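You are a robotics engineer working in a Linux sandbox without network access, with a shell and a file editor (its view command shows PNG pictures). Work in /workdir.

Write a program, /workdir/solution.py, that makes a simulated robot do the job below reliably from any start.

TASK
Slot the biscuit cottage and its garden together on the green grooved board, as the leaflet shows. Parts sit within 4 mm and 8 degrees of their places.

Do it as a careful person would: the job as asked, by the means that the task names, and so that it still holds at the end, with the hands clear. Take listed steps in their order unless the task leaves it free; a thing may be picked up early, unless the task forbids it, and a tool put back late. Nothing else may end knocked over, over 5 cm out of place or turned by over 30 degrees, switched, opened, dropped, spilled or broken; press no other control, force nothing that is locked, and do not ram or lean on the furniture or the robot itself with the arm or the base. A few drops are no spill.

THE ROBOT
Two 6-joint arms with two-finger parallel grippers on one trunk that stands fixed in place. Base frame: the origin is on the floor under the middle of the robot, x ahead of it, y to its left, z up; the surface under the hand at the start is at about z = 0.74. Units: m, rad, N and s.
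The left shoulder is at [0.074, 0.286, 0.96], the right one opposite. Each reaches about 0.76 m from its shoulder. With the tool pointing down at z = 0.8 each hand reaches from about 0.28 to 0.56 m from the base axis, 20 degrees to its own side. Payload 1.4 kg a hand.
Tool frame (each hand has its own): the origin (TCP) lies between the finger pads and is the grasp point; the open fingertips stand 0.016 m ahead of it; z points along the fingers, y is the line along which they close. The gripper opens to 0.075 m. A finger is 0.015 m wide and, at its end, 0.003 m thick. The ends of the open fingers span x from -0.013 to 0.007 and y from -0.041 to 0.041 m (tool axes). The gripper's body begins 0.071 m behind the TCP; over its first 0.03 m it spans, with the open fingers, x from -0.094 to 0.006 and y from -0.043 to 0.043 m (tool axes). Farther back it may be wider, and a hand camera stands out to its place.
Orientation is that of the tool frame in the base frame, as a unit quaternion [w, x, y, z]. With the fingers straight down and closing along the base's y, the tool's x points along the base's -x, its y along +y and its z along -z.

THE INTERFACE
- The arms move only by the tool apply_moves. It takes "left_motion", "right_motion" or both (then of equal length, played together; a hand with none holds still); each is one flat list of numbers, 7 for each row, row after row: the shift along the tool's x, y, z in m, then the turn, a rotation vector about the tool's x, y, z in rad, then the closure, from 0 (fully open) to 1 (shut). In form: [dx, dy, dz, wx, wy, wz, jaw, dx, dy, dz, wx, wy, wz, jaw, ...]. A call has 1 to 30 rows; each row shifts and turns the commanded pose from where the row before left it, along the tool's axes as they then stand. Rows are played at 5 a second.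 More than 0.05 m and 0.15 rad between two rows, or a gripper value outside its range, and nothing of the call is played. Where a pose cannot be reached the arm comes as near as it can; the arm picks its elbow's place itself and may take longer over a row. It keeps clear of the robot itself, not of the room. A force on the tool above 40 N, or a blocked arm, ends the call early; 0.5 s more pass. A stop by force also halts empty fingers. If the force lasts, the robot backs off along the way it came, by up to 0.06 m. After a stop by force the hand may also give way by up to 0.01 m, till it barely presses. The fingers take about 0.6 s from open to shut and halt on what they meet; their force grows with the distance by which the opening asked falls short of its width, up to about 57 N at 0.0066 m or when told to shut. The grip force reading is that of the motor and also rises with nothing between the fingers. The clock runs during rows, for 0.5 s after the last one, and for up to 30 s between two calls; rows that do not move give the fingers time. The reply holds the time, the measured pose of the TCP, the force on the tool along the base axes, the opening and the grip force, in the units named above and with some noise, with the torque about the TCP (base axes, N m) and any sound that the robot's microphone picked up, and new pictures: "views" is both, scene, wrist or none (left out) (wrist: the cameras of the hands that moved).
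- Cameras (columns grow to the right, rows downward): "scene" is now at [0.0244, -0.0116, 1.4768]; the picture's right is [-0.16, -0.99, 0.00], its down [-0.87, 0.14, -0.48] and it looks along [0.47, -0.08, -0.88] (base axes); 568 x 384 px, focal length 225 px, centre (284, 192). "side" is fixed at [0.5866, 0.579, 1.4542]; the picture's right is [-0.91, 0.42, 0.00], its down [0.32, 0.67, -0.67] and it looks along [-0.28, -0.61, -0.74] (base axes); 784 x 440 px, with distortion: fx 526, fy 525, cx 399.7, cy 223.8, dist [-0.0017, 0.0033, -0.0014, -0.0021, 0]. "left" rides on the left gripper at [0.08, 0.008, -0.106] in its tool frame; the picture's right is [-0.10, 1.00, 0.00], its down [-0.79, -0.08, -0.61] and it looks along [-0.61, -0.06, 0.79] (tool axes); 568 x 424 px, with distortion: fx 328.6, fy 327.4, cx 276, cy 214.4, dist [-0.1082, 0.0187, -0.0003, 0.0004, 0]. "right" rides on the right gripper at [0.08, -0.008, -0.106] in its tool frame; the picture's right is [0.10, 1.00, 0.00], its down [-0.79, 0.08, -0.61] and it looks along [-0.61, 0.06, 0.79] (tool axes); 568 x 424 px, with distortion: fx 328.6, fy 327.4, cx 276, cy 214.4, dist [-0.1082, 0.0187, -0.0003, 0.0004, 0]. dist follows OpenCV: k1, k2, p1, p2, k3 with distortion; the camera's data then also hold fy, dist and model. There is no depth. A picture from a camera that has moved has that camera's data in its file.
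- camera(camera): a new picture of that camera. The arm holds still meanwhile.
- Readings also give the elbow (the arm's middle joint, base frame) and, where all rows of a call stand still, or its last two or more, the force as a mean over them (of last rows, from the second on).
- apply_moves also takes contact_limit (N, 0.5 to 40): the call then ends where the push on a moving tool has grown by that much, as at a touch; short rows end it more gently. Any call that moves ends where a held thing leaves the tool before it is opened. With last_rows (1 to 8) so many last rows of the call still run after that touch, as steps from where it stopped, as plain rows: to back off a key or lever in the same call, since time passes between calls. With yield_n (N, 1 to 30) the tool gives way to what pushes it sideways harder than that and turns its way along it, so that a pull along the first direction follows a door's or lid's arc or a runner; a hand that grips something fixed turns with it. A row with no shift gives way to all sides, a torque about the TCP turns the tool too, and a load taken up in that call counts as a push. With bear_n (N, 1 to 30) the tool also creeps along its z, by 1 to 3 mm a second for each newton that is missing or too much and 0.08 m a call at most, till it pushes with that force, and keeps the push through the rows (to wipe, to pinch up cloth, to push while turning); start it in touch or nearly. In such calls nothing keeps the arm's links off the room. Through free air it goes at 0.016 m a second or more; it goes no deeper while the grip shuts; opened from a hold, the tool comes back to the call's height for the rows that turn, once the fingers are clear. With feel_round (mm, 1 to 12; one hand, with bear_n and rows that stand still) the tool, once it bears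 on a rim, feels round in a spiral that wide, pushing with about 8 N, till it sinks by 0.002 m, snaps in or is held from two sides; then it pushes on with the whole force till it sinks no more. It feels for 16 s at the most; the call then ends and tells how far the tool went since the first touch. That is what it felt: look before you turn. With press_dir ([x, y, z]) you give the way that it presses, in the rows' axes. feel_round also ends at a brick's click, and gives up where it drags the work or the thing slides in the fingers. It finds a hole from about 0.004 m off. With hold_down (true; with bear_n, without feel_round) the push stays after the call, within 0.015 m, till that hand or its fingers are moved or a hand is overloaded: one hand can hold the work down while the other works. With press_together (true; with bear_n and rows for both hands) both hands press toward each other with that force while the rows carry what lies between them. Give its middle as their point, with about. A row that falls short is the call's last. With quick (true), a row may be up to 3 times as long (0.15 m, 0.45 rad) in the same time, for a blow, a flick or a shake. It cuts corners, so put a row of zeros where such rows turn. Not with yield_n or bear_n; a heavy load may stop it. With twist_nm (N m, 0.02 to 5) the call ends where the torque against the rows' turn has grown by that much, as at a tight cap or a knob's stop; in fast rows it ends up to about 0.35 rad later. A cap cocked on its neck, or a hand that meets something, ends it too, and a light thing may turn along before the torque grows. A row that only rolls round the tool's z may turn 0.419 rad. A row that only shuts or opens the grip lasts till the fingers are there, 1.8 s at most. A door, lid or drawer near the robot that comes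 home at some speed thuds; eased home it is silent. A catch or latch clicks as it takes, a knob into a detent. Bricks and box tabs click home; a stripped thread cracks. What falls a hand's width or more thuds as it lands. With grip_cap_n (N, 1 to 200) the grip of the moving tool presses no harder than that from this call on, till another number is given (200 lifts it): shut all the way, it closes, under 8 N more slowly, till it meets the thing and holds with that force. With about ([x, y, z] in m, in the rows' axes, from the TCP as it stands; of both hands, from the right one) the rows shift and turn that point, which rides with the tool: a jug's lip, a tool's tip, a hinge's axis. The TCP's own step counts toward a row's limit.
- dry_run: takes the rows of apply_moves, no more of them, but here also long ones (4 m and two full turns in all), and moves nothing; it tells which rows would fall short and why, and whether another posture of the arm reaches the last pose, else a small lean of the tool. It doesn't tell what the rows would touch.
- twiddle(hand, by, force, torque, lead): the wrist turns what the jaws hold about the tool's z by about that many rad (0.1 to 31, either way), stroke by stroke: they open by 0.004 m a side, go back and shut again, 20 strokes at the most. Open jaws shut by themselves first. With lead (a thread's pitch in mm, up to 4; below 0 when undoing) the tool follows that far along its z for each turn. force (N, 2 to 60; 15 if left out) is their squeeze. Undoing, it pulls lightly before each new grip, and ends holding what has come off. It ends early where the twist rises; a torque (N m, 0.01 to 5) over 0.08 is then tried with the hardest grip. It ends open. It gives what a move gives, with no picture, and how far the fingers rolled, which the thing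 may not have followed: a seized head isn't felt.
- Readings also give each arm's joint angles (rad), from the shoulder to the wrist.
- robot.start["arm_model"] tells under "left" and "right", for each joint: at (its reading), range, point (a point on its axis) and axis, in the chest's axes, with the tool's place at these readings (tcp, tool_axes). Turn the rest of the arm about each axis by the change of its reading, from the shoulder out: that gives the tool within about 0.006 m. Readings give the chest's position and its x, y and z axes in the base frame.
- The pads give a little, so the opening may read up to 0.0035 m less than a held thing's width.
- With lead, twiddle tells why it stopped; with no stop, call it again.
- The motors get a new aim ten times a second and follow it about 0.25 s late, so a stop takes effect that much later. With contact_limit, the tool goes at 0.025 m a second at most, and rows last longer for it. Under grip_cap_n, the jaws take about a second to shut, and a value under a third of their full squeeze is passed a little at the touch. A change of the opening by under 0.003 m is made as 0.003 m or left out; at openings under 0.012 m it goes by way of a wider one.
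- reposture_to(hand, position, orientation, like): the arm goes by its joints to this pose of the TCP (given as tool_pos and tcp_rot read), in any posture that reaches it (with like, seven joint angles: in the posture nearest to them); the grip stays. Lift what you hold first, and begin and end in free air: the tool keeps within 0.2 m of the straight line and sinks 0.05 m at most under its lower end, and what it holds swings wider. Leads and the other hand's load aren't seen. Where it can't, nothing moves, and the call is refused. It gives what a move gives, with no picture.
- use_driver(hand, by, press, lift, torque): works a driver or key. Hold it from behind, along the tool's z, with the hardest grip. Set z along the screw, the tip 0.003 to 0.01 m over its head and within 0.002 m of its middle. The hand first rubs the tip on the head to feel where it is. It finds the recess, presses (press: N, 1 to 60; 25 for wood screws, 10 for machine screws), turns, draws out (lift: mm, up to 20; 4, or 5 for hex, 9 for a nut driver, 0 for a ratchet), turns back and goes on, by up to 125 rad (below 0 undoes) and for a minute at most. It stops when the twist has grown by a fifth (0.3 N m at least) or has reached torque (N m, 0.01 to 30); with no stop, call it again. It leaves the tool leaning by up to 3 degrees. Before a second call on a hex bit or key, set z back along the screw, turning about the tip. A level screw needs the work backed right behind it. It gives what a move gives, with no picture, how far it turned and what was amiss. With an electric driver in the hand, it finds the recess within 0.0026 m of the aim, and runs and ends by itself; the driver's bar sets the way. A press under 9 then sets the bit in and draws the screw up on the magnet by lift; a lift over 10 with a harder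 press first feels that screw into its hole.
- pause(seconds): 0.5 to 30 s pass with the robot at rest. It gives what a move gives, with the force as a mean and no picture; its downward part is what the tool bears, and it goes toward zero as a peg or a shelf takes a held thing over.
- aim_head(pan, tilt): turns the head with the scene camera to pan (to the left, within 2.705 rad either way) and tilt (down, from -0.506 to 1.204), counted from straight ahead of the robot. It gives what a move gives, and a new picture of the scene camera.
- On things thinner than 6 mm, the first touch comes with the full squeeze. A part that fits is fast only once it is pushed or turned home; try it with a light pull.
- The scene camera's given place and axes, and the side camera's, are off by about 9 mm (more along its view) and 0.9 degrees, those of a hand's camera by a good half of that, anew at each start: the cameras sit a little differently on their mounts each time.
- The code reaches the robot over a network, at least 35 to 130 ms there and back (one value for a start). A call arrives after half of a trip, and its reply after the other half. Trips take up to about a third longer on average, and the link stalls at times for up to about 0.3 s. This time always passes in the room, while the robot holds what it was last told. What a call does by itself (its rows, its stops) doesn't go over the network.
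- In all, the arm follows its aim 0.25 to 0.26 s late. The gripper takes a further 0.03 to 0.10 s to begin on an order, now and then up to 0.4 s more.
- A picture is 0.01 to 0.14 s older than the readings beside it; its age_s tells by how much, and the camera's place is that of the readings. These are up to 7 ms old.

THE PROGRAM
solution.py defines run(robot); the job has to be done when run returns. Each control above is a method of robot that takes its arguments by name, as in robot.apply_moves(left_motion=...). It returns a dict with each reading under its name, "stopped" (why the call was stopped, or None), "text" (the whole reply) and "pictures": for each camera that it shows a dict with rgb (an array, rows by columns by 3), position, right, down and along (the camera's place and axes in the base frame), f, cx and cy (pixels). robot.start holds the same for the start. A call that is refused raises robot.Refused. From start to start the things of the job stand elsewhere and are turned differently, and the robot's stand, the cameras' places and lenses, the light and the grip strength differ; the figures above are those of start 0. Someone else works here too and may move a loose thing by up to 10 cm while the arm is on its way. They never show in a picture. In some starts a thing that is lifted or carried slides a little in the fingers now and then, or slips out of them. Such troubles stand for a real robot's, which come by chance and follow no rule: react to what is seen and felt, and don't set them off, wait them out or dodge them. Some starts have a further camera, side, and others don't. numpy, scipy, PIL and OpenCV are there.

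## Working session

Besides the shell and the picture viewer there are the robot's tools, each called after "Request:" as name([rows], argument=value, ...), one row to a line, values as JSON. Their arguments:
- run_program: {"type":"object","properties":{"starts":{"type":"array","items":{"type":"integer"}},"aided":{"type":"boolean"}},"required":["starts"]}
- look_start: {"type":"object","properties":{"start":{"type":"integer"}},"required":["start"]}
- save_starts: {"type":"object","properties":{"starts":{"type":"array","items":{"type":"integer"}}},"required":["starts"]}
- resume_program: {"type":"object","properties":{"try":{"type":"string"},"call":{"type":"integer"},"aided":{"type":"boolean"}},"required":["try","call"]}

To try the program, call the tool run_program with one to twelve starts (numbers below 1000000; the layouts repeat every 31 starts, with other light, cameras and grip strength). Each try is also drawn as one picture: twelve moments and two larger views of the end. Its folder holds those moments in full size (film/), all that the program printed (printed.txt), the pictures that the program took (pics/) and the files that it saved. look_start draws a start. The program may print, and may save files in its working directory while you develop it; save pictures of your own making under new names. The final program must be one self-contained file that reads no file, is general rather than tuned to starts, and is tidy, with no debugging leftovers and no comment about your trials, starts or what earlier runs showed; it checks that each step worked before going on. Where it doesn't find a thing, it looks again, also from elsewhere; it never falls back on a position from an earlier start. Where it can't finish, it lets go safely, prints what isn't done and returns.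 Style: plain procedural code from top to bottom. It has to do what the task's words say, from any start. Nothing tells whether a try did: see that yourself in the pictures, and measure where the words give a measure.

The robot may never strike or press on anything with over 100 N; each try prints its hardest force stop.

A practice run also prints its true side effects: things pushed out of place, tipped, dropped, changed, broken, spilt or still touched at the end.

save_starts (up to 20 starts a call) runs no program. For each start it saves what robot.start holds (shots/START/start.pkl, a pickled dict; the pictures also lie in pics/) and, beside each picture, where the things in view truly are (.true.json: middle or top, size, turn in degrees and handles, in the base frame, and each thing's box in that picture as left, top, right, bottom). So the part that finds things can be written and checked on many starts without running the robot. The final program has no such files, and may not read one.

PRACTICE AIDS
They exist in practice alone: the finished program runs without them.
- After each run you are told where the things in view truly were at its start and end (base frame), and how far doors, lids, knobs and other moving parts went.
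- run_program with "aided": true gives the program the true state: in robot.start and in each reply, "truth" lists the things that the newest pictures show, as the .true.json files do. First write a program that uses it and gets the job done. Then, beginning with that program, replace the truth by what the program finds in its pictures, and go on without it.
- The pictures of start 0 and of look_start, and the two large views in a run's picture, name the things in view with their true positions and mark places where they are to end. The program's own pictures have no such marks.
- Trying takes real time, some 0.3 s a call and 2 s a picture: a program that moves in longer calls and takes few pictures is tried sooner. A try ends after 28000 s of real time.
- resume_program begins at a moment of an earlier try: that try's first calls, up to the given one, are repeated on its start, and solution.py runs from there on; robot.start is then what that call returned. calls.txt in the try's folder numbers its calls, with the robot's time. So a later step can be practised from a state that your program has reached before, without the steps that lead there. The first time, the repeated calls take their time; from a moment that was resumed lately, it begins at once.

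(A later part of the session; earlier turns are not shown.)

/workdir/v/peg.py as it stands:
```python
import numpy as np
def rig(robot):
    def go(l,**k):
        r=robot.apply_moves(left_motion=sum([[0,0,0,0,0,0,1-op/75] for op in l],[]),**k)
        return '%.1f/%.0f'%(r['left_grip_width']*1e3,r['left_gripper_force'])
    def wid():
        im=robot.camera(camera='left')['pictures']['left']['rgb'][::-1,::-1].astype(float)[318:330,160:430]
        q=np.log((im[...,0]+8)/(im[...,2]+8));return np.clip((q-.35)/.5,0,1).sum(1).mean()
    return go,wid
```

```bash
cd /workdir && cat src/j_job.py src/k_run.py
```

```text
# ---------------------------------------------------------------- taking and setting parts

IN_HAND = spread(1.5, 0.6, 1.5, 0.6, 2, 0.6)
SLIDES = (spread(4, 0.3, 4, 0.5, 6, 0.5), spread(10, 0.5, 10, 2, 18, 2))
SETTLED = spread(0.8, 0.8, 0.8, 1.5, 1, 1)
JOSTLED = on_table(0.7, 0.4)
THIN = 12 * MM


def standoff(world, hand, name, tool, opening):
    """The pose, just clear of the part, from which the fingers slide straight onto it at this tool pose."""
    shoulder, around = shoulder_of(world, hand), surroundings(world, [name])
    part, out = cKDTree(skin_of(bodies_of(world, [name]))), way_out(pose_of(world, name))
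    options = [(-np.inf, shift(*out * 0.02) @ tool)]
    for way in (out, unit(out - tool[:3, 2]), -tool[:3, 2]):
        room = 12 * MM
        for far in np.arange(0.02, 0.11, 0.01):
            pose = shift(*way * far) @ tool
            if strain(world, hand, pose) == np.inf:
                break
            joints = joints_for(shoulder, pose)
            room = min(room, arm_gap(around, shoulder, joints, opening))
            clear = min(part.query(skin_of(arm_bodies(shoulder, joints, 0)[:2]))[0].min(), 18 * MM)
            options.append((room + clear - far / 20, pose))
    return max(options, key=lambda option: option[0])[1]


def squeeze(world, hand, grip, kind):
    """Shuts the fingers gently: to a capped force or, on thin things where the cap is overshot, to a set opening."""
    if grip["width"] < THIN:
        set_opening(world, hand, grip["width"] - (2.6 if grip["face"] else 1.6) * MM)
        play(world, hand, [world["aim"][hand]] * 4, grip_cap_n=200)
    else:
        set_opening(world, hand, 0)
        play(world, hand, [world["aim"][hand]], grip_cap_n=4 if kind == "gumdrop" else 10)


def holding(world, hand, grip):
    width, force = (world["reading"][hand + key] for key in ("_grip_width", "_gripper_force"))
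    return -5 * MM < width - grip["width"] < 4 * MM and (force > 2 or grip["width"] > THIN)


def still_there(world, hand, name):
    """Looks at a thing once more before this hand goes down to it, if need be with the other hand too."""
    return (fits(track(world, look(world, hand), name, NUDGED))
            or watch(world, other(hand), showing(world, name))
            and fits(track(world, look(world, other(hand)), name, NUDGED)))


def take(world, plan):
    """Looks for the part once more, grips it and lifts it out of its seat; True if the hand then holds it."""
    hand, grip, name = plan["hand"], plan["grip"], plan["pick"]["name"]
    kind, group = world["things"][name]["kind"], world["things"][name]["parent"] or name
    opening, tool = opening_for(grip, 8 * MM), plan["pick"]["likeness"] @ grip["tool"]
    planned = pose_of(world, name) @ tool
    away = standoff(world, hand, name, planned, opening) @ inv(planned)
    if not travel(world, hand, joints_for(shoulder_of(world, hand), away @ planned), opening):
        return False
    if not still_there(world, hand, group):
        seek(world, group)
        return False
    goal = pose_of(world, name) @ tool
    if np.linalg.norm(to_six(inv(planned) @ goal) * (1, 1, 1, 0.1, 0.1, 0.1)) > 12 * MM:
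        return False
    arrived = (reach(world, hand, away @ goal, np.array([3, 1.2, 6]) * MM)
               and reach(world, hand, shift(*away[:3, 3] * 0.35) @ goal, np.array([3, 1.2, 4]) * MM, 2)
               and reach(world, hand, goal, np.array([2, 1, 1.5]) * MM, 3))
    if arrived:
        squeeze(world, hand, grip, kind)
    if not (arrived and holding(world, hand, grip)):
        set_opening(world, hand, opening)
        relax(world, hand)
        reach(world, hand, away @ goal, 6 * MM)
        if not inspect(world, name):
            seek(world, name)
        return False
    out = way_out(pose_of(world, name))
    off = to_six(inv(goal) @ pose_of(world, hand)) * (1, 0, 1, 0, 1, 0)
    world["things"][name].update(parent=hand, local=inv(grip["tool"] @ from_six(off)))
    reset_unknowns(world, name, own_axes(world, name, IN_HAND))
    if group != name:
        loosen(world, group, JOSTLED)
    reach(world, hand, shift(*out * (plan["pick"]["entry"] + HOVER + 4 * MM)) @ pose_of(world, hand), 4 * MM, 2)
    return True


def offset_from(world, name, target, way):
    """How high the part is above the target pose, and the most that a point near its foot is aside of it."""
    skin = SKINS[world["things"][name]["kind"]]
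    points = skin[skin[:, 2] < 30 * MM][::7]
    off = carry(pose_of(world, name), points) - carry(target, points)
    return (off @ way).mean(), np.linalg.norm(off - np.outer(off @ way, way), axis=1).max()


def line_up(world, hand, name, target, way, entry):
    """Brings the held part to rest just above its seat; True if it is then in line with it."""
    goal = target @ inv(world["things"][name]["local"])
    for _ in range(8):
        height, aside = offset_from(world, name, target, way)
        if aside < 0.9 * MM and height < entry + 8 * MM:
            break
        if not glide(world, hand, shift(*way * np.clip(height - MM, entry + 4 * MM, entry + 7 * MM)) @ goal):
            return False
    return offset_from(world, name, target, way)[1] < 2.5 * MM


def lower(world, hand, name, target, way):
    """Feeds the held part in step by step, swaying it under a light push where it catches; True once it is down."""
    goal = target @ inv(world["things"][name]["local"])
    roof = world["things"][name]["kind"] == "roof"
    height, sways = offset_from(world, name, target, way)[0], 0
    while height > 1.2 * MM:
        step = min((5 if roof else 8) * MM, height + 2 * MM)
        if not glide(world, hand, shift(*way * (height - step)) @ goal, 4 * MM):
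            return False
        before, (height, aside) = height, offset_from(world, name, target, way)
        push = -way @ pose_of(world, hand)[:3, :3] @ lead_of(world, hand)[:3]
        if before - height < step / 2 and push > 6 * MM:
            if height < 3 * MM:
                break
            if sways == 2 or aside > 5 * MM:
                return False
            sways += 1
            sway(world, hand, target[:3, 0] * (3.5 + sways) * MM, np.cross(way, target[:3, 0]) * (0 if roof else 4) * MM)
            height = offset_from(world, name, target, way)[0]
    return True


def look_at_held(world, cameras, name, group):
    """Measures the held part against what it goes into; tells whether the cameras saw the one, and the other."""
    part_seen, group_seen = False, group is None
    for camera in cameras:
        view = look(world, camera)
        if group:
            group_seen |= fits(track(world, view, group, NUDGED))
        part_seen |= fits(track(world, view, name, () if part_seen else SLIDES))
    return part_seen, group_seen


def let_go(world, hand, grip, name, seat, camera):
    """Opens the fingers, draws them clear and checks that the part has stayed."""
    opening = opening_for(grip, 4 * MM)
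    set_opening(world, hand, opening)
    play(world, hand, [])
    put(world, name, world["things"][name]["kind"], seat["parent"], seat["local"] @ seat["likeness"], SETTLED)
    if seat["parent"]:
        loosen(world, seat["parent"], JOSTLED)
    reach(world, hand, standoff(world, hand, name, pose_of(world, hand), opening), 6 * MM, 2)
    return fits(confirm(world, look(world, camera), name)) or inspect(world, name) or seek(world, name)


def set_in(world, hand, grip, name, seat):
    """Carries the held part to a seat, feeds it in and, once it is seen to be down, lets go; False if it does not get so far."""
    group, local = seat["parent"], seat["local"] @ seat["tilt"] @ seat["likeness"]
    way = way_out(pose_of(world, group) @ seat["local"])
    above = shift(*way * (seat["entry"] + HOVER + 3 * MM))
    hover = above @ pose_of(world, group) @ local @ inv(world["things"][name]["local"])
    if not travel(world, hand, joints_for(shoulder_of(world, hand), hover)):
        return False
    cameras, misses = [hand], 0
    for _ in range(3):
        if not holding(world, hand, grip):
            return False
        unlike = pose_of(world, cameras[0] + " camera")[:3, 3]
        cameras = [other(hand)] * watch(world, other(hand), [name], unlike=unlike) + [hand]
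        part_seen, group_seen = look_at_held(world, cameras, name, group)
        misses += not group_seen
        if misses == 2:
            seek(world, group)
            return False
        if not (part_seen and group_seen):
            continue
        target = pose_of(world, group) @ local
        down = line_up(world, hand, name, target, way, seat["entry"]) and lower(world, hand, name, target, way)
        relax(world, hand)
        if group:
            loosen(world, group, JOSTLED)
        if down and holding(world, hand, grip):
            look_at_held(world, cameras[:1], name, group)
            height, aside = offset_from(world, name, pose_of(world, group) @ local, way)
            if height < 4.5 * MM and aside < 4 * MM:
                let_go(world, hand, grip, name, seat, cameras[0])
                return True
        rise = seat["entry"] + HOVER + 3 * MM - offset_from(world, name, target, way)[0]
        reach(world, hand, shift(*way * rise) @ pose_of(world, hand), 4 * MM, 2)
    return False


def deliver(world, plan):
    """Sets the held part in one of its seats or, failing that, back where it came from; True if it got there."""
    hand, name = plan["hand"], plan["pick"]["name"]
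    kind, back = world["things"][name]["kind"], [dict(plan["pick"], name=None)]
    for seats in [plan["targets"]] * 3 + [back] * 2:
        if not holding(world, hand, plan["grip"]):
            break
        grip = dict(plan["grip"], tool=inv(world["things"][name]["local"]))
        seat = best_station({None: surroundings(world, [name])}, shoulder_of(world, hand),
                            stations(world, hand, grip, kind, seats), opening_for(grip, 4 * MM), np.inf)
        if seat and set_in(world, hand, grip, name, seat):
            return seats is not back
    if not holding(world, hand, plan["grip"]):
        set_opening(world, hand, opening_for(plan["grip"], 4 * MM))
        relax(world, hand)
        seek(world, name)
    return False


# ---------------------------------------------------------------- sliding things into reach

NEAREST_ROOF, NEAREST_BOARD_EDGE, LONGEST_DRAW = 0.25, 0.235, 0.042
FINGER_SKIN = skin_of([{"pose": np.eye(4), "solids": FINGERS[-1] + FINGERS[1]}])


def rake_options(name, axis):
    """Where in a thing's frame the fingertips can slide it along this axis: in a roof's two holes, or behind
    a rail of the board. Each option is a tool pose, the fingers' opening and a cost."""
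    for lean in np.arange(-30, 31, 15) * DEG:
        for heading in (0, 90, 180, 270):
            tool = turn(*np.cross(UP, axis) * lean) @ turn(z=heading * DEG) @ DOWN
            tips = carry(tool, FINGER_SKIN)
            tips = tips[tips[:, 2] < tips[:, 2].min() + (9 if name == "board" else 1) * MM]
            front = np.r_[tips[tips @ axis > (tips @ axis).max() - 2 * MM].mean(0)[:2], tips[:, 2].min()]
            if name == "board":
                for rail in SHAPES["board"][1:1 + len(BOARD_GROOVES)]:
                    low, high = np.sort(carry(rail["frame"], rail["box"]), 0)
                    inset = 7 * MM * (1 - np.abs(axis)) * (1, 1, 0)
                    point = np.clip(-axis, low + inset, high - inset) + 2.5 * MM * UP - 6 * MM * axis
                    yield shift(*point - front) @ tool, 2 * MM, lean ** 2 + abs(np.cross(point, axis)[2]) / 0.02
            elif abs(tool[0, 1]) > 0.99:
                yield shift(*3 * MM * UP - front) @ tool, 66 * MM, lean ** 2


def rake(world, name, toward, distance):
    """Slides a thing along the table with the fingertips, on whichever of its axes points most nearly this way."""
    pose, options = pose_of(world, name), []
    axis = max((sign * axis for sign in (-1, 1) for axis in np.eye(3)[:2]), key=lambda axis: pose[:3, :3] @ axis @ toward)
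    with_it, without_it = surroundings(world, []), surroundings(world, [name, *children(world, name)])
    arounds = with_it, with_it if name == "board" else without_it, without_it
    for tool, opening, cost in rake_options(name, axis):
        for hand in HANDS:
            poses = [pose @ step @ tool for step in (shift(z=0.03), np.eye(4), shift(*axis * distance))]
            options.append((cost + max(strain(world, hand, each) for each in poses), hand, tool, opening, poses))
    for cost, hand, tool, opening, poses in sorted(options, key=lambda option: option[0]):
        shoulder = shoulder_of(world, hand)
        if (cost < np.inf and all(arm_gap(around, shoulder, joints_for(shoulder, each), opening) > least * MM
                                  for around, each, least in zip(arounds, poses, (8, 1.5, 5)))
                and travel(world, hand, joints_for(shoulder, poses[0]), opening)):
            break
    else:
        return False
    if not still_there(world, hand, name):
        return seek(world, name)
    pose, moved = pose_of(world, name), 0.0
    way, slack = pose[:3, :3] @ axis, 6 * MM if name == "board" else 3 * MM
    if reach(world, hand, pose @ shift(z=0.014) @ tool, 1.5 * MM) and reach(world, hand, pose @ tool, 1.2 * MM, 2):
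        for _ in range(2):
            play(world, hand, [shift(*way * (distance - moved)) @ world["aim"][hand]], 4 * MM)
            moved = (pose_of(world, hand) - pose @ tool)[:3, 3] @ way - slack
    relax(world, hand)
    lay_down(world, name, shift(*way * moved) @ pose)
    reach(world, hand, shift(*0.03 * UP - 3 * MM * way) @ pose_of(world, hand), 5 * MM, 2)
    return still_there(world, hand, name) or seek(world, name)


def ease_reach(world, names):
    """Slides a roof that lies too near the robot outward, or else, once, draws the board a little closer."""
    for name in names:
        x = pose_of(world, name)[0, 3]
        if world["things"][name]["kind"] == "roof" and x < NEAREST_ROOF + 0.02:
            return rake(world, name, (1, 0, 0), NEAREST_ROOF + 0.04 - x)
    distance = min(skin_of(bodies_of(world, ["board"]))[:, 0].min() - NEAREST_BOARD_EDGE, LONGEST_DRAW)
    if world["drawn in"] or distance < 0.015:
        return False
    world["drawn in"] = True
    return rake(world, "board", (-1, 0, 0), distance)


# ---------------------------------------------------------------- the job

def misfit(world, name, place):
    """How far a part is from this place on the board: its middle in mm, and its turn in degrees."""
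    kind = world["things"][name]["kind"]
    off = inv(pose_of(world, "board") @ place) @ pose_of(world, name)
    middle = (SKINS[kind].min(0) + SKINS[kind].max(0)) / 2
    turned = min(np.linalg.norm(to_six(off @ likeness)[3:]) for likeness in likenesses(kind))
    return np.linalg.norm(carry(off, middle) - middle) / MM, (np.arccos(min(off[2, 2], 1)) if kind == "gumdrop" else turned) / DEG


def open_work(world, kind):
    """The places of this kind that are not yet filled, and the parts that are not yet in a place."""
    places, names = [], [name for name, thing in world["things"].items() if thing["kind"] == kind]
    for place in PLACES[kind]:
        there = [name for name in names if world["things"][name]["parent"] == "board"
                 and (np.array(misfit(world, name, place)) < (3.5, 7)).all()]
        if there:
            names.remove(there[0])
        else:
            places.append(place)
    return places, names


def build(world, kind):
    """Fills the places of one kind of part, the hardest first; True once all are filled."""
    world["failed"] = []
    for _ in range(2 * len(PLACES[kind]) + 5):
        places, names = open_work(world, kind)
        if not places or any(children(world, hand) for hand in HANDS) or any(missing(world, name) for name in ["board", *names]):
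            break
        plans = [plan for plan in (plan_route(world, kind, names, place) for place in places) if plan]
        plan = max(plans, key=lambda plan: plan["cost"], default=None)
        if (plan is None or plan["cost"] > 2 * DETOUR) and ease_reach(world, names):
            continue
        if plan is None:
            break
        if not (take(world, plan) and deliver(world, plan)):
            world["failed"].append(plan)
    return not open_work(world, kind)[0]


def review(world):
    """Looks the work over from both sides, and searches for any part that is plainly no longer where it was set."""
    shares = {name: [] for name in children(world, "board")}
    for hand in HANDS:
        if watch(world, hand, showing(world, "board"), (0.22, 0.3), (40, 70)):
            view = look(world, hand)
            if fits(track(world, view, "board", NUDGED)):
                for name, seen in shares.items():
                    seen += [share for share in [track(world, view, name, UNSETTLED)] if share is not None]
        park(world, hand)
    for name, seen in shares.items():
        if world["things"][name]["kind"] not in COVERED and not fits(max(seen, default=None)):
            inspect(world, name) or seek(world, name)


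def clear_hands(world):
    """Puts down on the table whatever a hand still holds, and draws both hands back."""
    for hand in HANDS:
        for name in children(world, hand):
            for y in sorted(np.arange(-0.3, 0.31, 0.05), key=lambda y: abs(y - pose_of(world, hand)[1, 3])):
                part = pose_of(world, name)
                goal = shift(*np.array((0.27, y, TABLE_Z + 2 * MM)) - part[:3, 3]) @ pose_of(world, hand)
                if strain(world, hand, goal) < np.inf and travel(world, hand, joints_for(shoulder_of(world, hand), goal)):
                    break
            world["things"][name].update(parent=None, local=pose_of(world, name))
            set_opening(world, hand, FULL_OPENING)
            play(world, hand, [])
    for hand in HANDS:
        park(world, hand)


def run(robot):
    world = new_world(robot)
    if not survey(world):
        print("Not done: the board or some of the kit was not found.")
    elif all(build(world, kind) for kind in ORDER):
        review(world)
        for kind in ORDER:
            if kind not in COVERED:
                build(world, kind)
    clear_hands(world)
    for kind in ORDER:
        if open_work(world, kind)[0]:
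            print(f"Not done: {len(open_work(world, kind)[0])} x {kind} not in place.")
```

```bash
cd /workdir && cat core.py devrun.py sol_dev.py fake.py brief.py ed.py devw.py; ls runs v
```

```text
import glob
for _f in sorted(glob.glob('/workdir/src/*.py')): exec(compile(open(_f).read(),_f,'exec'))
np.set_printoptions(suppress=True,linewidth=200)
def draw(view,movers,others,res=None,z=3,crop=None,flip=True):
    im=cv2.resize(view['rgb'].clip(0,255).astype('u1')[...,::-1],None,fx=z,fy=z,interpolation=cv2.INTER_CUBIC)
    e=visible_edges(view,movers,others)
    if e is not None:
        px=project(view,e['points']); f,c=find_edges(view,e,px,2.5); m=((f-px)*e['across']).sum(1)
        for p,a,cc,mm in zip(px,e['across'],c,m):
            t=np.array([a[1],-a[0]])*.7; col=(255,0,0) if cc>.2 and abs(mm)<1.1 else (255,0,255)
            cv2.line(im,tuple((((p-t+.5)*z-.5)*16).astype(int)),tuple((((p+t+.5)*z-.5)*16).astype(int)),col,1,cv2.LINE_AA,4)
    if flip: im=im[::-1,::-1]
    if crop is not None: im=im[crop[1]*z:crop[3]*z,crop[0]*z:crop[2]*z]
    return im
def toolpose(r,h):
    T=np.eye(4);q=r[h+'_tcp_rot'];T[:3,:3]=Rotation.from_quat([*q[1:],q[0]]).as_matrix();T[:3,3]=r[h+'_tool_pos'];return T

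def plot(series,w=300,h=300,lim=None):
    im=np.full((h,w,3),255,'u1');a=np.concatenate(series);lo,hi=lim or (a.min(),a.max())
    for g in range(int(np.ceil(lo/5))*5,int(hi)+1,5): y=int(h-1-(g-lo)/(hi-lo)*(h-1));cv2.line(im,(0,y),(w,y),(220,220,220));cv2.putText(im,str(g),(0,y),0,.35,(0,0,0))
    for s,c in zip(series,((0,0,0),(255,0,0),(0,0,255),(0,160,0))):
        P=np.c_[np.linspace(15,w-5,len(s)),h-1-(s-lo)/(hi-lo)*(h-1)].astype(int);cv2.polylines(im,[P],False,c,1,cv2.LINE_AA)
        for p in P: cv2.circle(im,tuple(p),2,c,-1)
    return im

def hs(l):
    H=max(i.shape[0] for i in l); return np.hstack([np.pad(i,((0,H-i.shape[0]),(0,0),(0,0))) for i in l])
def vs(l):
    W=max(i.shape[1] for i in l); return np.vstack([np.pad(i,((0,0),(0,W-i.shape[1]),(0,0))) for i in l])
"""dev wrapper: logs world snapshots at each picture, and prints what the helpers do"""
import sys,time,copy,pickle
import core
from core import *
LOG=[];T0=time.time()
def say(*a): print('%4d'%(time.time()-T0),*a,flush=True)
def snap(w): return copy.deepcopy({k:(v.astype('f8') if k=='cov' else v) for k,v in w.items() if k not in('robot','reading','lens')})|{'reading':{k:v for k,v in w['reading'].items() if k not in('pictures','arm_model')}}
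def f(x,k=1e3,n=1): return np.round(np.asarray(x,float)*k,n)
def six(x): return '%s %s'%(f(x[:3]),f(x[3:],1/DEG))
class Spy:
    def __init__(s,r): s.r=r;s.start=r.start;s.Refused=r.Refused;s.n=0;s.truth=None
    def __getattr__(s,k):
        def call(**a):
            r=getattr(s.r,k)(**a);s.n+=1;s.last=r
            if r.get('truth'): s.truth=r['truth']
            ex=[l for l in r['text'].split('\n') if 'sound' in l or 'reach' in l]
            if r.get('stopped') or ex: say('  !! call',s.n,k,r.get('stopped'),ex)
            return r
        return call
def wrap(name,after):
    g=getattr(core,name)
    def h(*a,**k):
        r=g(*a,**k);after(r,*a,**k);return r
    setattr(core,name,h)
def _look(v,w,c):
    pic=dict(w['robot'].last['pictures'][c]);pic['rgb']=cv2.imencode('.png',pic['rgb'])[1]
    LOG.append({'world':snap(w),'camera':c,'pic':pic,'call':w['robot'].n,'truth':w['robot'].truth});v['no']=len(LOG)-1
wrap('look',_look)
_track=core.track
def track_(w,v,name,*a,**k):
    b=inv(pose_of(w,v['camera']))@pose_of(w,name);l=w['things'][name]['local'].copy();r=_track(w,v,name,*a,**k)
    say('   pic',v.get('no'),v['camera'][:5],name,None if r is None else round(r,2),'rel',f(np.linalg.norm(to_six(inv(b)@inv(pose_of(w,v['camera']))@pose_of(w,name))[:3])),'own',six(to_six(inv(l)@w['things'][name]['local'])),true_off(w,name) if w['things'][name]['parent'] in('board',*HANDS) else '')
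    if 'no' in v: LOG[v['no']]['after']=snap(w)
    return r
core.track=track_
wrap('travel',lambda r,w,h,*a,**k:say('  travel',h,r,f(pose_of(w,h)[:3,3],1,3),'lead',six(core.lead_of(w,h)),'call',w['robot'].n))
def main(robot,body):
    out=sys.stdout;sys.stdout=open('dev.txt','w',buffering=1)
    try: body(Spy(robot))
    except Exception:
        import traceback;traceback.print_exc(file=sys.stdout);traceback.print_exc(file=out)
    finally:
        pickle.dump(LOG,open('log.pkl','wb'));pickle.dump(STEPS,open('steps.pkl','wb'));sys.stdout=out
        pickle.dump([x for h in HANDS for x in [e for e in LOG if e['camera']==h][:1]],open('lens.pkl','wb'))
def desc(p):
    T=p['grip']['tool'];return '%s %s %s%+d at %s tilt %d cost %.1f to %s %s'%(p['pick']['name'],p['hand'],'face' if p['grip']['width']<.012 else 'edge',round(np.degrees(np.arctan2(T[2,0],-T[2,2]))),f(T[:3,3],n=0),round(to_six(p['place']['tilt'])[3]/DEG),p['cost'],p['place']['parent'],f(p['place']['local'][:2,3],n=0))
_take=core.take
def take_(w,p):
    say('TAKE',desc(p),'call',w['robot'].n);r=_take(w,p);say(' took',r,w['reading'][p['hand']+'_grip_width'],w['reading'][p['hand']+'_gripper_force'],'call',w['robot'].n);return r
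core.take=take_
def _set(r,w,h,g,n,seat):
    k=w['things'][n]['kind'];say(' set',r,n,'misfit',f(min(core.misfit(w,n,q) for q in PLACES[k]),1),'pre',' '.join(TR),'call',w['robot'].n,'t',w['reading']['t']);TR.clear()
_seek=core.seek
def seek_(w,n):
    b=pose_of(w,n)[:3,3];say('SEEK',n,f(b,n=0),'call',w['robot'].n);r=_seek(w,n);say(' sought',r,n,f(pose_of(w,n)[:3,3],n=0));return r
core.seek=seek_
_rake=core.rake
def rake_(w,n,t,d):
    say('RAKE',n,six(to_six(pose_of(w,n))),f(d),'call',w['robot'].n);r=_rake(w,n,t,d);say(' raked',r,n,six(to_six(pose_of(w,n))));return r
core.rake=rake_
wrap('table_sightings',lambda r,w,v,n,*a:say('   sight',n,[(round(float(s),2),*f(p[:2,3],n=0).tolist()) for s,p in r]))
wrap('set_in',_set)
_off=core.offset_from;TR=[]
def off_(w,n,t,way):
    r=_off(w,n,t,way);h=w['things'][n]['parent'];e='%.1f/%.1f/%.0f'%(r[0]*1e3,r[1]*1e3,-(pose_of(w,h)[:3,:3]@core.lead_of(w,h)[:3])@way*1e3)
    if not TR or TR[-1]!=e: TR.append(e)
    return r
core.offset_from=off_
def _low(r,*a): say('  lower',r,' '.join(TR));TR.clear()
wrap('lower',_low)
def _lin(r,*a): say('  line',r,' '.join(TR));TR.clear()
wrap('line_up',_lin)
wrap('sway',lambda r,*a:TR.append('W'))
wrap('watch',lambda r,w,h,n,*a,**k:say('  watch',h,r,'dist',f(np.linalg.norm((pose_of(w,h+' camera')-pose_of(w,n[0]))[:3,3]),n=0)))
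STEPS=[]
_open=core.open_work
def open_(w,k):
    if not STEPS or STEPS[-1]['call']!=w['robot'].n: STEPS.append({'call':w['robot'].n,'kind':k,'world':snap(w)})
    return _open(w,k)
core.open_work=open_
def restore(robot,run,call):
    import glob
    d=glob.glob(f'/workdir/runs/{run}*/')[0];S=[s for s in pickle.load(open(d+'steps.pkl','rb')) if s['call']==call][0]
    w=S['world'];w['robot']=robot;robot.n=call;w['lens']={}
    for h in HANDS:
        q=dict(next(x for x in pickle.load(open(d+'lens.pkl','rb')) if x['camera']==h)['pic']);q['rgb']=cv2.imdecode(q['rgb'],1);w['lens'][h]=make_view(q);LOG.append({'camera':h,'pic':dict(q,rgb=cv2.imencode('.png',q['rgb'])[1]),'world':snap(w)})
    return w,S['kind']
def true_off(w,name):
    '''true minus estimated place of a part's middle against the board (board axes, mm)'''
    T=w['robot'].truth
    if not T: return ''
    k=w['things'][name]['kind'];B=[t for t in T if 'board' in t['name']];P=[t for t in T if t['name'].startswith(k)]
    if not(B and P) or k not in SKINS or k=='board': return ''
    Bt=shift(*B[0]['centre'][:2],TABLE_Z)@turn(z=B[0]['yaw']*DEG)
    e=carry(inv(pose_of(w,'board'))@pose_of(w,name),(SKINS[k].min(0)+SKINS[k].max(0))/2)
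    t=min(P,key=lambda t:np.linalg.norm(carry(inv(Bt),np.array(t['centre']))-e))
    return 'TRUE-EST %s tilt %s/%.0f'%(f(carry(inv(Bt),np.array(t['centre']))-e),t['tilt'],np.degrees(np.arccos(pose_of(w,name)[2,2])))
def _reach(r,w,h,g,*a): say('   reach',r,six(to_six(inv(g)@pose_of(w,h))),'call',w['robot'].n)
wrap('reach',_reach)
def _survey(r,w):
    say('survey',r)
    for n in children(w,None): say('  ',n,six(to_six(pose_of(w,n))))
wrap('survey',_survey)
wrap('build',lambda r,w,k:r or say('FAILED',k))
_review=core.review
def review_(w): say('REVIEW call',w['robot'].n);_review(w)
core.review=review_
def _end(r,w):
    say('END t',w['reading']['t'],'cpu',round(time.process_time()),'open',{k:len(_open(w,k)[0]) for k in ORDER if _open(w,k)[0]})
    say('  worst',max((min(core.misfit(w,n,q) for q in PLACES[t['kind']]),n) for n,t in w['things'].items() if t['kind'] in PLACES))
wrap('clear_hands',_end)
import sys; sys.path.insert(0,'/workdir')
import devrun,core
def run(robot): devrun.main(robot,core.run)
"""a kinematic stand-in for the robot, to shake out plain errors before a real run"""
from devw import *
import core,devrun,sys
class Bot:
    Refused=RuntimeError
    def __init__(s,n):
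        s.start=start(n);s.T={h:read_pose(s.start,h) for h in HANDS};s.wd={h:.075 for h in HANDS};s.t=0;s.s=n;s.rows=0
    def reply(s):
        r={'stopped':None,'text':'','t':s.t}
        for h in HANDS:
            q=Rotation.from_matrix(s.T[h][:3,:3]).as_quat();r|={h+'_tool_pos':s.T[h][:3,3],h+'_tcp_rot':np.roll(q,1),h+'_grip_width':s.wd[h],h+'_gripper_force':5}
        return r
    def apply_moves(s,**k):
        for h in HANDS:
            for row in np.reshape(k.get(h+'_motion',[]),(-1,7)):
                assert np.linalg.norm(row[:3])<.05 and np.linalg.norm(row[3:6])<.15
                s.T[h]=s.T[h]@from_six(row[:6]);s.wd[h]=max((1-row[6])*.075,0) if row[6]<1 else s.held;s.t+=.2
                if leeway(joints_for(SHOULDER[h],s.T[h]))<-.01: print('LIMIT',h,joints_for(SHOULDER[h],s.T[h]))
        s.t+=.5;return s.reply()
    def camera(s,camera): return {'text':'','pictures':{camera:s.start['pictures'][camera]}}
def go(n):
    b=Bot(n);r=devrun.Spy(b);w=true_world(b.start,truth(n),r);mark_room(w);g=pose_of(w,'garden rack')[:3,3]
    for i,(dx,dy) in enumerate(((-.17,.03),(.05,-.14))): put(w,f'gumdrop {i+1}','gumdrop',None,shift(max(g[0]+dx,.22),g[1]+dy,.74),on_table(1,1))
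    core.track=lambda *a,**k:1.;t=core.take
    def take(w,p): b.held=p['grip']['width'];return t(w,p)
    core.take=take
    for h in HANDS: core.park(w,h);core.calibrate(w,h);core.park(w,h)
    for k in ORDER: print('BUILT',k,core.build(w,k))
    core.take=t
if __name__=='__main__': go(int(sys.argv[1]))
import sys,re,glob
f=glob.glob(f'/workdir/runs/{sys.argv[1]}*/dev.txt')[0];L=open(f).read().split('\n')
a=int(sys.argv[2]) if len(sys.argv)>2 else 0;b=int(sys.argv[3]) if len(sys.argv)>3 else 1e9;full=len(sys.argv)>4
on=a>0
for l in L:
    on|='TAKE' in l
    m=re.match(r'\s*(\d+) ',l)
    if not on or (m and not a<=int(m[1])<=b): continue
    if not full:
        if re.search(r'travel \w+ True|reach True|watch \w+ True|took True',l): continue
        m2=re.search(r'pic \d+ .* (board|rack) ([\d.]+) rel ([\d.]+)',l)
        if m2 and float(m2[2])>.6 and float(m2[3])<4: continue
        if ' line True' in l: l=l[:16]+' n=%d '%(len(l.split())-3)+l.split()[-1]
        l=re.sub(r'own \[.*?\] \[.*?\]','',l) if (m3:=re.search(r'rel ([\d.]+)',l)) and float(m3[1])<3 else l
    print(re.sub(r'\s+',' ',l).replace('[ ','[').replace(' ]',']'))
def sub(f,*pairs):
    s=open('/workdir/src/'+f).read()
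    for a,b in pairs:
        assert s.count(a)==1,(f,s.count(a),a)
        s=s.replace(a,b)
    open('/workdir/src/'+f,'w').write(s)
def redo(f,start,end,new):
    s=open('/workdir/src/'+f).read();a=s.index(start);b=s.index(end,a+1) if end else len(s)
    open('/workdir/src/'+f,'w').write(s[:a]+new+s[b:])
from core import *
from lib0 import start,truth
import pickle
def kind_of(t): return t['name'].replace(' biscuit','').replace('grooved ','')
def rack_pose(T,rack):
    ks={k for k,*_ in RACK_GROOVES[rack]};P=[t for t in T if kind_of(t) in ks]
    yaw=np.median([t['yaw'] for t in P]);R=turn(z=yaw*DEG)
    u=[t for t in P if sum(k==kind_of(t) for k,*_ in RACK_GROOVES[rack])==sum(kind_of(q)==kind_of(t) for q in P)]
    c=np.mean([t['centre'] for t in u],0);m=np.mean([(x,y,0) for k,x,y,_ in RACK_GROOVES[rack] if k in map(kind_of,u)],0)*MM
    return shift(*(c-carry(R,m))[:2],TABLE_Z)@R
class Fake:
    def __init__(s,st): s.start=st
def true_world(st,T=None,robot=None,s=(.5,.4)):
    T=T or st['truth'];w=new_world(robot or Fake(st));n=0
    for t in T:
        p=shift(*t['centre'][:2],TABLE_Z)@turn(z=t['yaw']*DEG)
        if kind_of(t)=='board': put(w,'board','board',None,p,on_table(*s))
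        if kind_of(t)=='roof': n+=1;put(w,f'roof {n}','roof',None,p,on_table(*s))
    for r in RACK_GROOVES: put_rack(w,r,rack_pose(T,r),on_table(*s))
    return w
def view_of(w,r,c):
    v=make_view(r['pictures'][c]);v['camera']=c+' camera'
    if c not in HANDS and v['camera'] not in w['things']: put(w,v['camera'],None,None,v['pose'],HEAD_ERROR)
    v['pose']=pose_of(w,v['camera']);return v
def show(w,v,names=None,z=2,**k):
    v['pose']=pose_of(w,v['camera']);names=names or all_but(w,[])
    return draw(v,bodies_of(w,names),occluders(w,v['camera'],names),z=z,flip=v['camera'].split()[0] in HANDS,**k)
def load(run):
    import glob
    L=pickle.load(open(glob.glob(f'/workdir/runs/{run}*/log.pkl')[0],'rb'));return L
def at(L,i,key='world'):
    import copy
    e=L[i];w=copy.deepcopy(e.get(key,e['world']));p=dict(e['pic']);p['rgb']=cv2.imdecode(p['rgb'],1)
    v=make_view(p);v['camera']=e['camera']+' camera';v['pose']=pose_of(w,v['camera'])
    w['lens']={}
    for h in HANDS:
        q=dict(next(x for x in L if x['camera']==h)['pic']);q['rgb']=cv2.imdecode(q['rgb'],1);w['lens'][h]=make_view(q)
    return w,v
runs:
002_start1
004_start3
005_start3
006_start5
007_start15
007_start22
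007_start5
008_start28
009_start22
009_start5
010_start2
011_start2
011_start7
012_start7
013_start7
014_start7
015_start7
016_start7
017_start2
017_start4
017_start7
017_start9
018_start9
019_start0
019_start11
019_start12
019_start2
019_start21
019_start9
020_start21
021_start21
022_start9
023_start21
024_start9
025_start9
026_start9
027_start9
028_start21
029_start9

v:
L010.png
L011.png
__pycache__
a.png
arm.py
b.png
c.png
dbg.py
f18.txt
f21.txt
fake.txt
gs.py
gs2.py
gum.json
gum.py
hand.py
layout.py
leaf.py
peg.py
plan0.txt
rk.py
room.png
room.py
room2.py
share.py
t1.png
t1.py
t2.py
t3.png
t3.py
t4.py
t5.py
t6.png
t6.py
tl.py
tl1.txt
tl2.txt
wall.py
```

```bash
cd /workdir && cat solution.py; for r in 026 027 028 029; do echo == $r; head -c 2500 runs/${r}_*/printed.txt; done
```

```text
import sys;sys.path.insert(0,'/workdir/v')
from peg import *
def run(robot):
    go,wid=rig(robot);w0=wid();print(w0)
    for cap,a in ((3,7.0),(3,6.0),(6,6.0),(3,0)):
        out=[]
        for s in (13,13.5,14,14.5,15,18):
            go([s+4],grip_cap_n=200);go([s]);x=go([a,a],grip_cap_n=cap);out.append('%s:%.1f%%'%(x,100*(1-wid()/w0)))
        print(cap,a,*out)
== 026
fresh
14.1/0
8: 8.1/0 8.1/0 8.4/0 9.0/0
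7.6: 8.1/1 7.8/0 7.5/0 7.2/2
7.2: 7.2/4 8.1/0 7.2/4 8.1/0
6.8: 7.2/4 7.2/5 6.9/4 6.9/5
6.4: 6.9/6 6.9/5 6.9/5 6.9/6
5.4: 4.5/54 5.1/3 6.0/0 6.3/0
0: 3.6/54 3.0/54 3.0/54 3.0/54
== 027
fresh
14.4/0
8: 8.7/0 7.2/0 8.4/0 9.0/0
7.6: 8.1/0 7.8/0 7.8/0 7.5/0
7.2: 7.2/0 6.9/3 7.8/0 7.5/0
6.8: 7.2/0 6.9/3 7.8/0 7.5/0
6.4: 5.1/39 6.0/0 6.0/0 5.7/0
5.4: 5.7/0 5.7/1 5.7/0 5.7/0
0: 3.9/54 3.3/55 3.0/54 3.0/54
== 028
7 75:6.0/0(1.20)>6.0/0 72:7.0/0(1.20)>7.0/0 69:6.7/0(0.80)>6.7/0 66:6.0/0(1.30)>6.0/0 63:6.5/0(1.30)>6.5/0 60:6.0/0(1.30)>6.0/0 57:6.5/0(1.20)>6.5/0 54:7.5/0(1.20)>7.5/0 50:7.0/0(1.20)>7.0/0 45:6.3/0(1.20)>6.3/0 40:6.5/0(0.80)>6.5/0 30:6.7/0(1.30)>6.7/0 20:7.5/0(0.80)>7.5/0
13 75:13.0/0(1.30)>13.0/0 72:13.0/0(1.20)>13.0/0 69:12.5/0(1.20)>12.5/0 66:13.5/0(1.20)>13.5/0 63:13.0/0(1.20)>13.0/0 60:12.5/0(1.30)>12.5/0 57:12.5/0(1.30)>12.5/0 54:12.5/0(1.30)>12.5/0 50:12.5/0(0.80)>12.5/0 45:12.5/0(0.80)>12.5/0 40:12.5/0(1.30)>12.5/0 30:12.5/0(0.80)>12.5/0 20:12.5/0(1.30)>12.5/0
cap 4 60:44.2/0(1.30)>32.3/0 50:25.3/0(1.80)>13.2/0 40:22.7/0(1.30)>10.7/0 34:14.0/0(1.40)>0.0/33 30:20.0/0(0.80)>6.0/0 27:12.0/0(1.30)>0.0/0 24:14.0/0(0.80)>0.0/10 21:0.0/39(1.40)>0.0/39 18:0.0/10(1.30)>0.0/10 15:0.0/0(1.20)>0.0/0 12:0.0/0(1.20)>0.0/0
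cap 12 60:40.0/0(1.50)>27.0/0 50:38.0/0(0.90)>20.0/0 40:31.0/0(0.80)>19.0/0 34:22.2/0(0.90)>10.3/0 30:12.3/0(1.30)>1.0/0 27:0.5/0(1.60)>0.5/0 24:0.0/39(1.50)>0.0/39 21:0.0/0(1.20)>0.0/0 18:0.0/40(1.30)>0.0/39 15:0.0/0(0.80)>0.0/0 12:0.0/29(1.30)>0.0/29
time cap 200 0:0.0/39(1.00) 3:2.0/0(1.00) 5:6.0/0(0.90) 7:6.0/0(0.90) 9:8.0/0(1.00) 11:11.0/0(0.80) 13:13.0/0(0.90)
time cap 4 0:0.0/10(2.00) 3:4.0/0(2.30) 5:6.0/0(1.80) 7:6.0/0(1.70) 9:8.0/0(2.10) 11:11.0/0(1.40) 13:12.0/0(1.20)
time cap 12 0:0.0/0(1.90) 3:2.5/0(2.30) 5:7.5/0(1.60) 7:8.8/0(1.60) 9:14.7/0(1.50) 11:11.8/0(1.10) 13:11.8/0(1.90)
== 029
208.43191578532014
3 7.0 7.2/1:6.4% 6.9/3:9.9% 7.2/0:10.3% 6.9/5:11.4% 7.8/0:10.5% 6.9/8:11.8%
3 6.0 6.0/35:18.4% 6.6/2:18.0% 6.3/7:18.6% 6.3/9:18.7% 4.8/42:24.8% 5.7/1:24.9%
6 6.0 6.6/0:24.8% 5.7/1:24.9% 6.6/0:26.0% 7.5/0:26.1% 6.9/0:26.1% 5.7/1:26.1%
3 0 5.1/7:28.7% 5.1/7:28.7% 5.1/6:28.9% 5.1/6:28.9% 4.8/7:29.2% 4.8/7:29.5%
```

```bash
cd /workdir && cat plantest.py; cat v/peg.py; head -c 3000 v/plan0.txt
```

```text
from devw import *
import time,sys,json
from multiprocessing import Pool
def desc(kind,p):
    T=p['grip']['tool'];lean=np.degrees(np.arctan2(T[2,0],-T[2,2]))
    t=to_six(p['place']['tilt'])[3]/DEG
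    return '%s%s%s%+03d%s %.1f'%(kind[:2],p['hand'][0].upper(),'f' if p['grip']['width']<.012 else 'e',round(lean),'t%d'%-round(t) if abs(t)>1 else '',p['cost'])
def one(s):
    st=start(s);w=true_world(st,truth(s));lay=json.load(open('layout.json'))[str(s)];w['wall']=lay['wall'];w['leaflet']=lay['leaflet'];mark_room(w);rng=np.random.default_rng(s+int(sys.argv[1])*100)
    for h in HANDS: w['bias'][h+' error']=rng.normal(0,.025,6)*(s>=0)
    g=pose_of(w,'garden rack')[:3,3]
    for i,(x,y) in enumerate(lay['gum']): put(w,f'gumdrop {i+1}','gumdrop',None,shift(x,y,.74),on_table(1,1))
    out=[];t0=time.time()
    for kind in ORDER:
        free=list(PLACES[kind]);names=[n for n,t in w['things'].items() if t['kind']==kind]
        while free:
            if kind=='roof' and len(free)==1:
                T=w['things'][names[0]]['local']
                if T[0,3]<.25: T[0,3]=.28
            ps=[plan_route(w,kind,names,pl) for pl in free]
            k=int(np.argmax([p['cost'] if p else 99 for p in ps]));p=ps[k];n=p['pick']['name'] if p else names[0];o=''
            if p and p['place']['local'] is not free[k]:
                put(w,n,kind,p['place']['parent'],p['place']['local'],GROOVE_PLAY);o=desc(kind,p)+'>';p=plan_route(w,kind,[n],free[k])
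            put(w,n,kind,'board',free.pop(k),GROOVE_PLAY);names.remove(n)
            if not p or o or p["cost"]>2.2: out.append(o+(desc(kind,p) if p else kind[:2]+' ******'))
    b=pose_of(w,'board')
    return '%2d %.2f %4d '%(s,b[0,3],np.degrees(np.arctan2(b[1,0],b[0,0])))+'|'.join(out)+' %ds'%(time.time()-t0)
if __name__=='__main__':
    for l in Pool(2).imap(one,list(map(int,sys.argv[2:])) or range(31)): print(l,flush=True)
import numpy as np
def rig(robot):
    def go(l,**k):
        r=robot.apply_moves(left_motion=sum([[0,0,0,0,0,0,1-op/75] for op in l],[]),**k)
        return '%.1f/%.0f'%(r['left_grip_width']*1e3,r['left_gripper_force'])
    def wid():
        im=robot.camera(camera='left')['pictures']['left']['rgb'][::-1,::-1].astype(float)[318:330,160:430]
        q=np.log((im[...,0]+8)/(im[...,2]+8));return np.clip((q-.35)/.5,0,1).sum(1).mean()
    return go,wid
 0 0.32   93 roLe-28t17 2.7 12s
 1 0.42    5  21s
 2 0.42  -94  16s
 3 0.36  -13 feRf-07t4 2.6 23s
 4 0.52  -91 poRe-21 3.2>poRe+28 1.2 18s
 5 0.37  -86  20s
 6 0.39   95  14s
 7 0.47  -86  13s
 8 0.49  -90 waLe-56 2.6|gu ****** 21s
 9 0.45    7 poRe-42 2.8|feRf+00 3.4>feLf-49 1.8 28s
10 0.49  -84  15s
11 0.51  -96 waLf+00 3.6>waLf-28 0.9 20s
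12 0.38 -169 roLe-35t24 3.7|feRf+00 2.3>feLf-42 0.6 37s
13 0.46  -98  12s
14 0.46  -98  16s
15 0.37  -88  20s
16 0.47  -89  17s
17 0.48  -92 roLe-35t9 2.7 13s
18 0.52    4 clRe-28 2.7>clLf-35 0.3|poRe-42 3.2>poLe-35 0.8|roLe-35t24 4.3|fr ******|fe ****** 43s
19 0.42  171 roRe-35t17 3.1|toRf-14 3.1>toLe+35 1.5|feRf+00 5.4>feLf-35t-7 3.7 64s
20 0.45  -91  15s
21 0.38  -95 gu ****** 29s
22 0.41  -88  18s
23 0.46  100 feRf+14t7 2.6 23s
24 0.39   -4  20s
25 0.44  178 ro ******|toRf-28t-7 3.3|feRf+00 4.8>feLf-42t-7 3.1 58s
26 0.41 -163 roLe-42t17 3.3|toRf+00 3.2>toLf+07t-4 1.7|feRf+00 2.3>feLf-42 0.6 37s
27 0.41    3  14s
28 0.34  -94  20s
29 0.49  -89  17s
30 0.48  -91  14s
```

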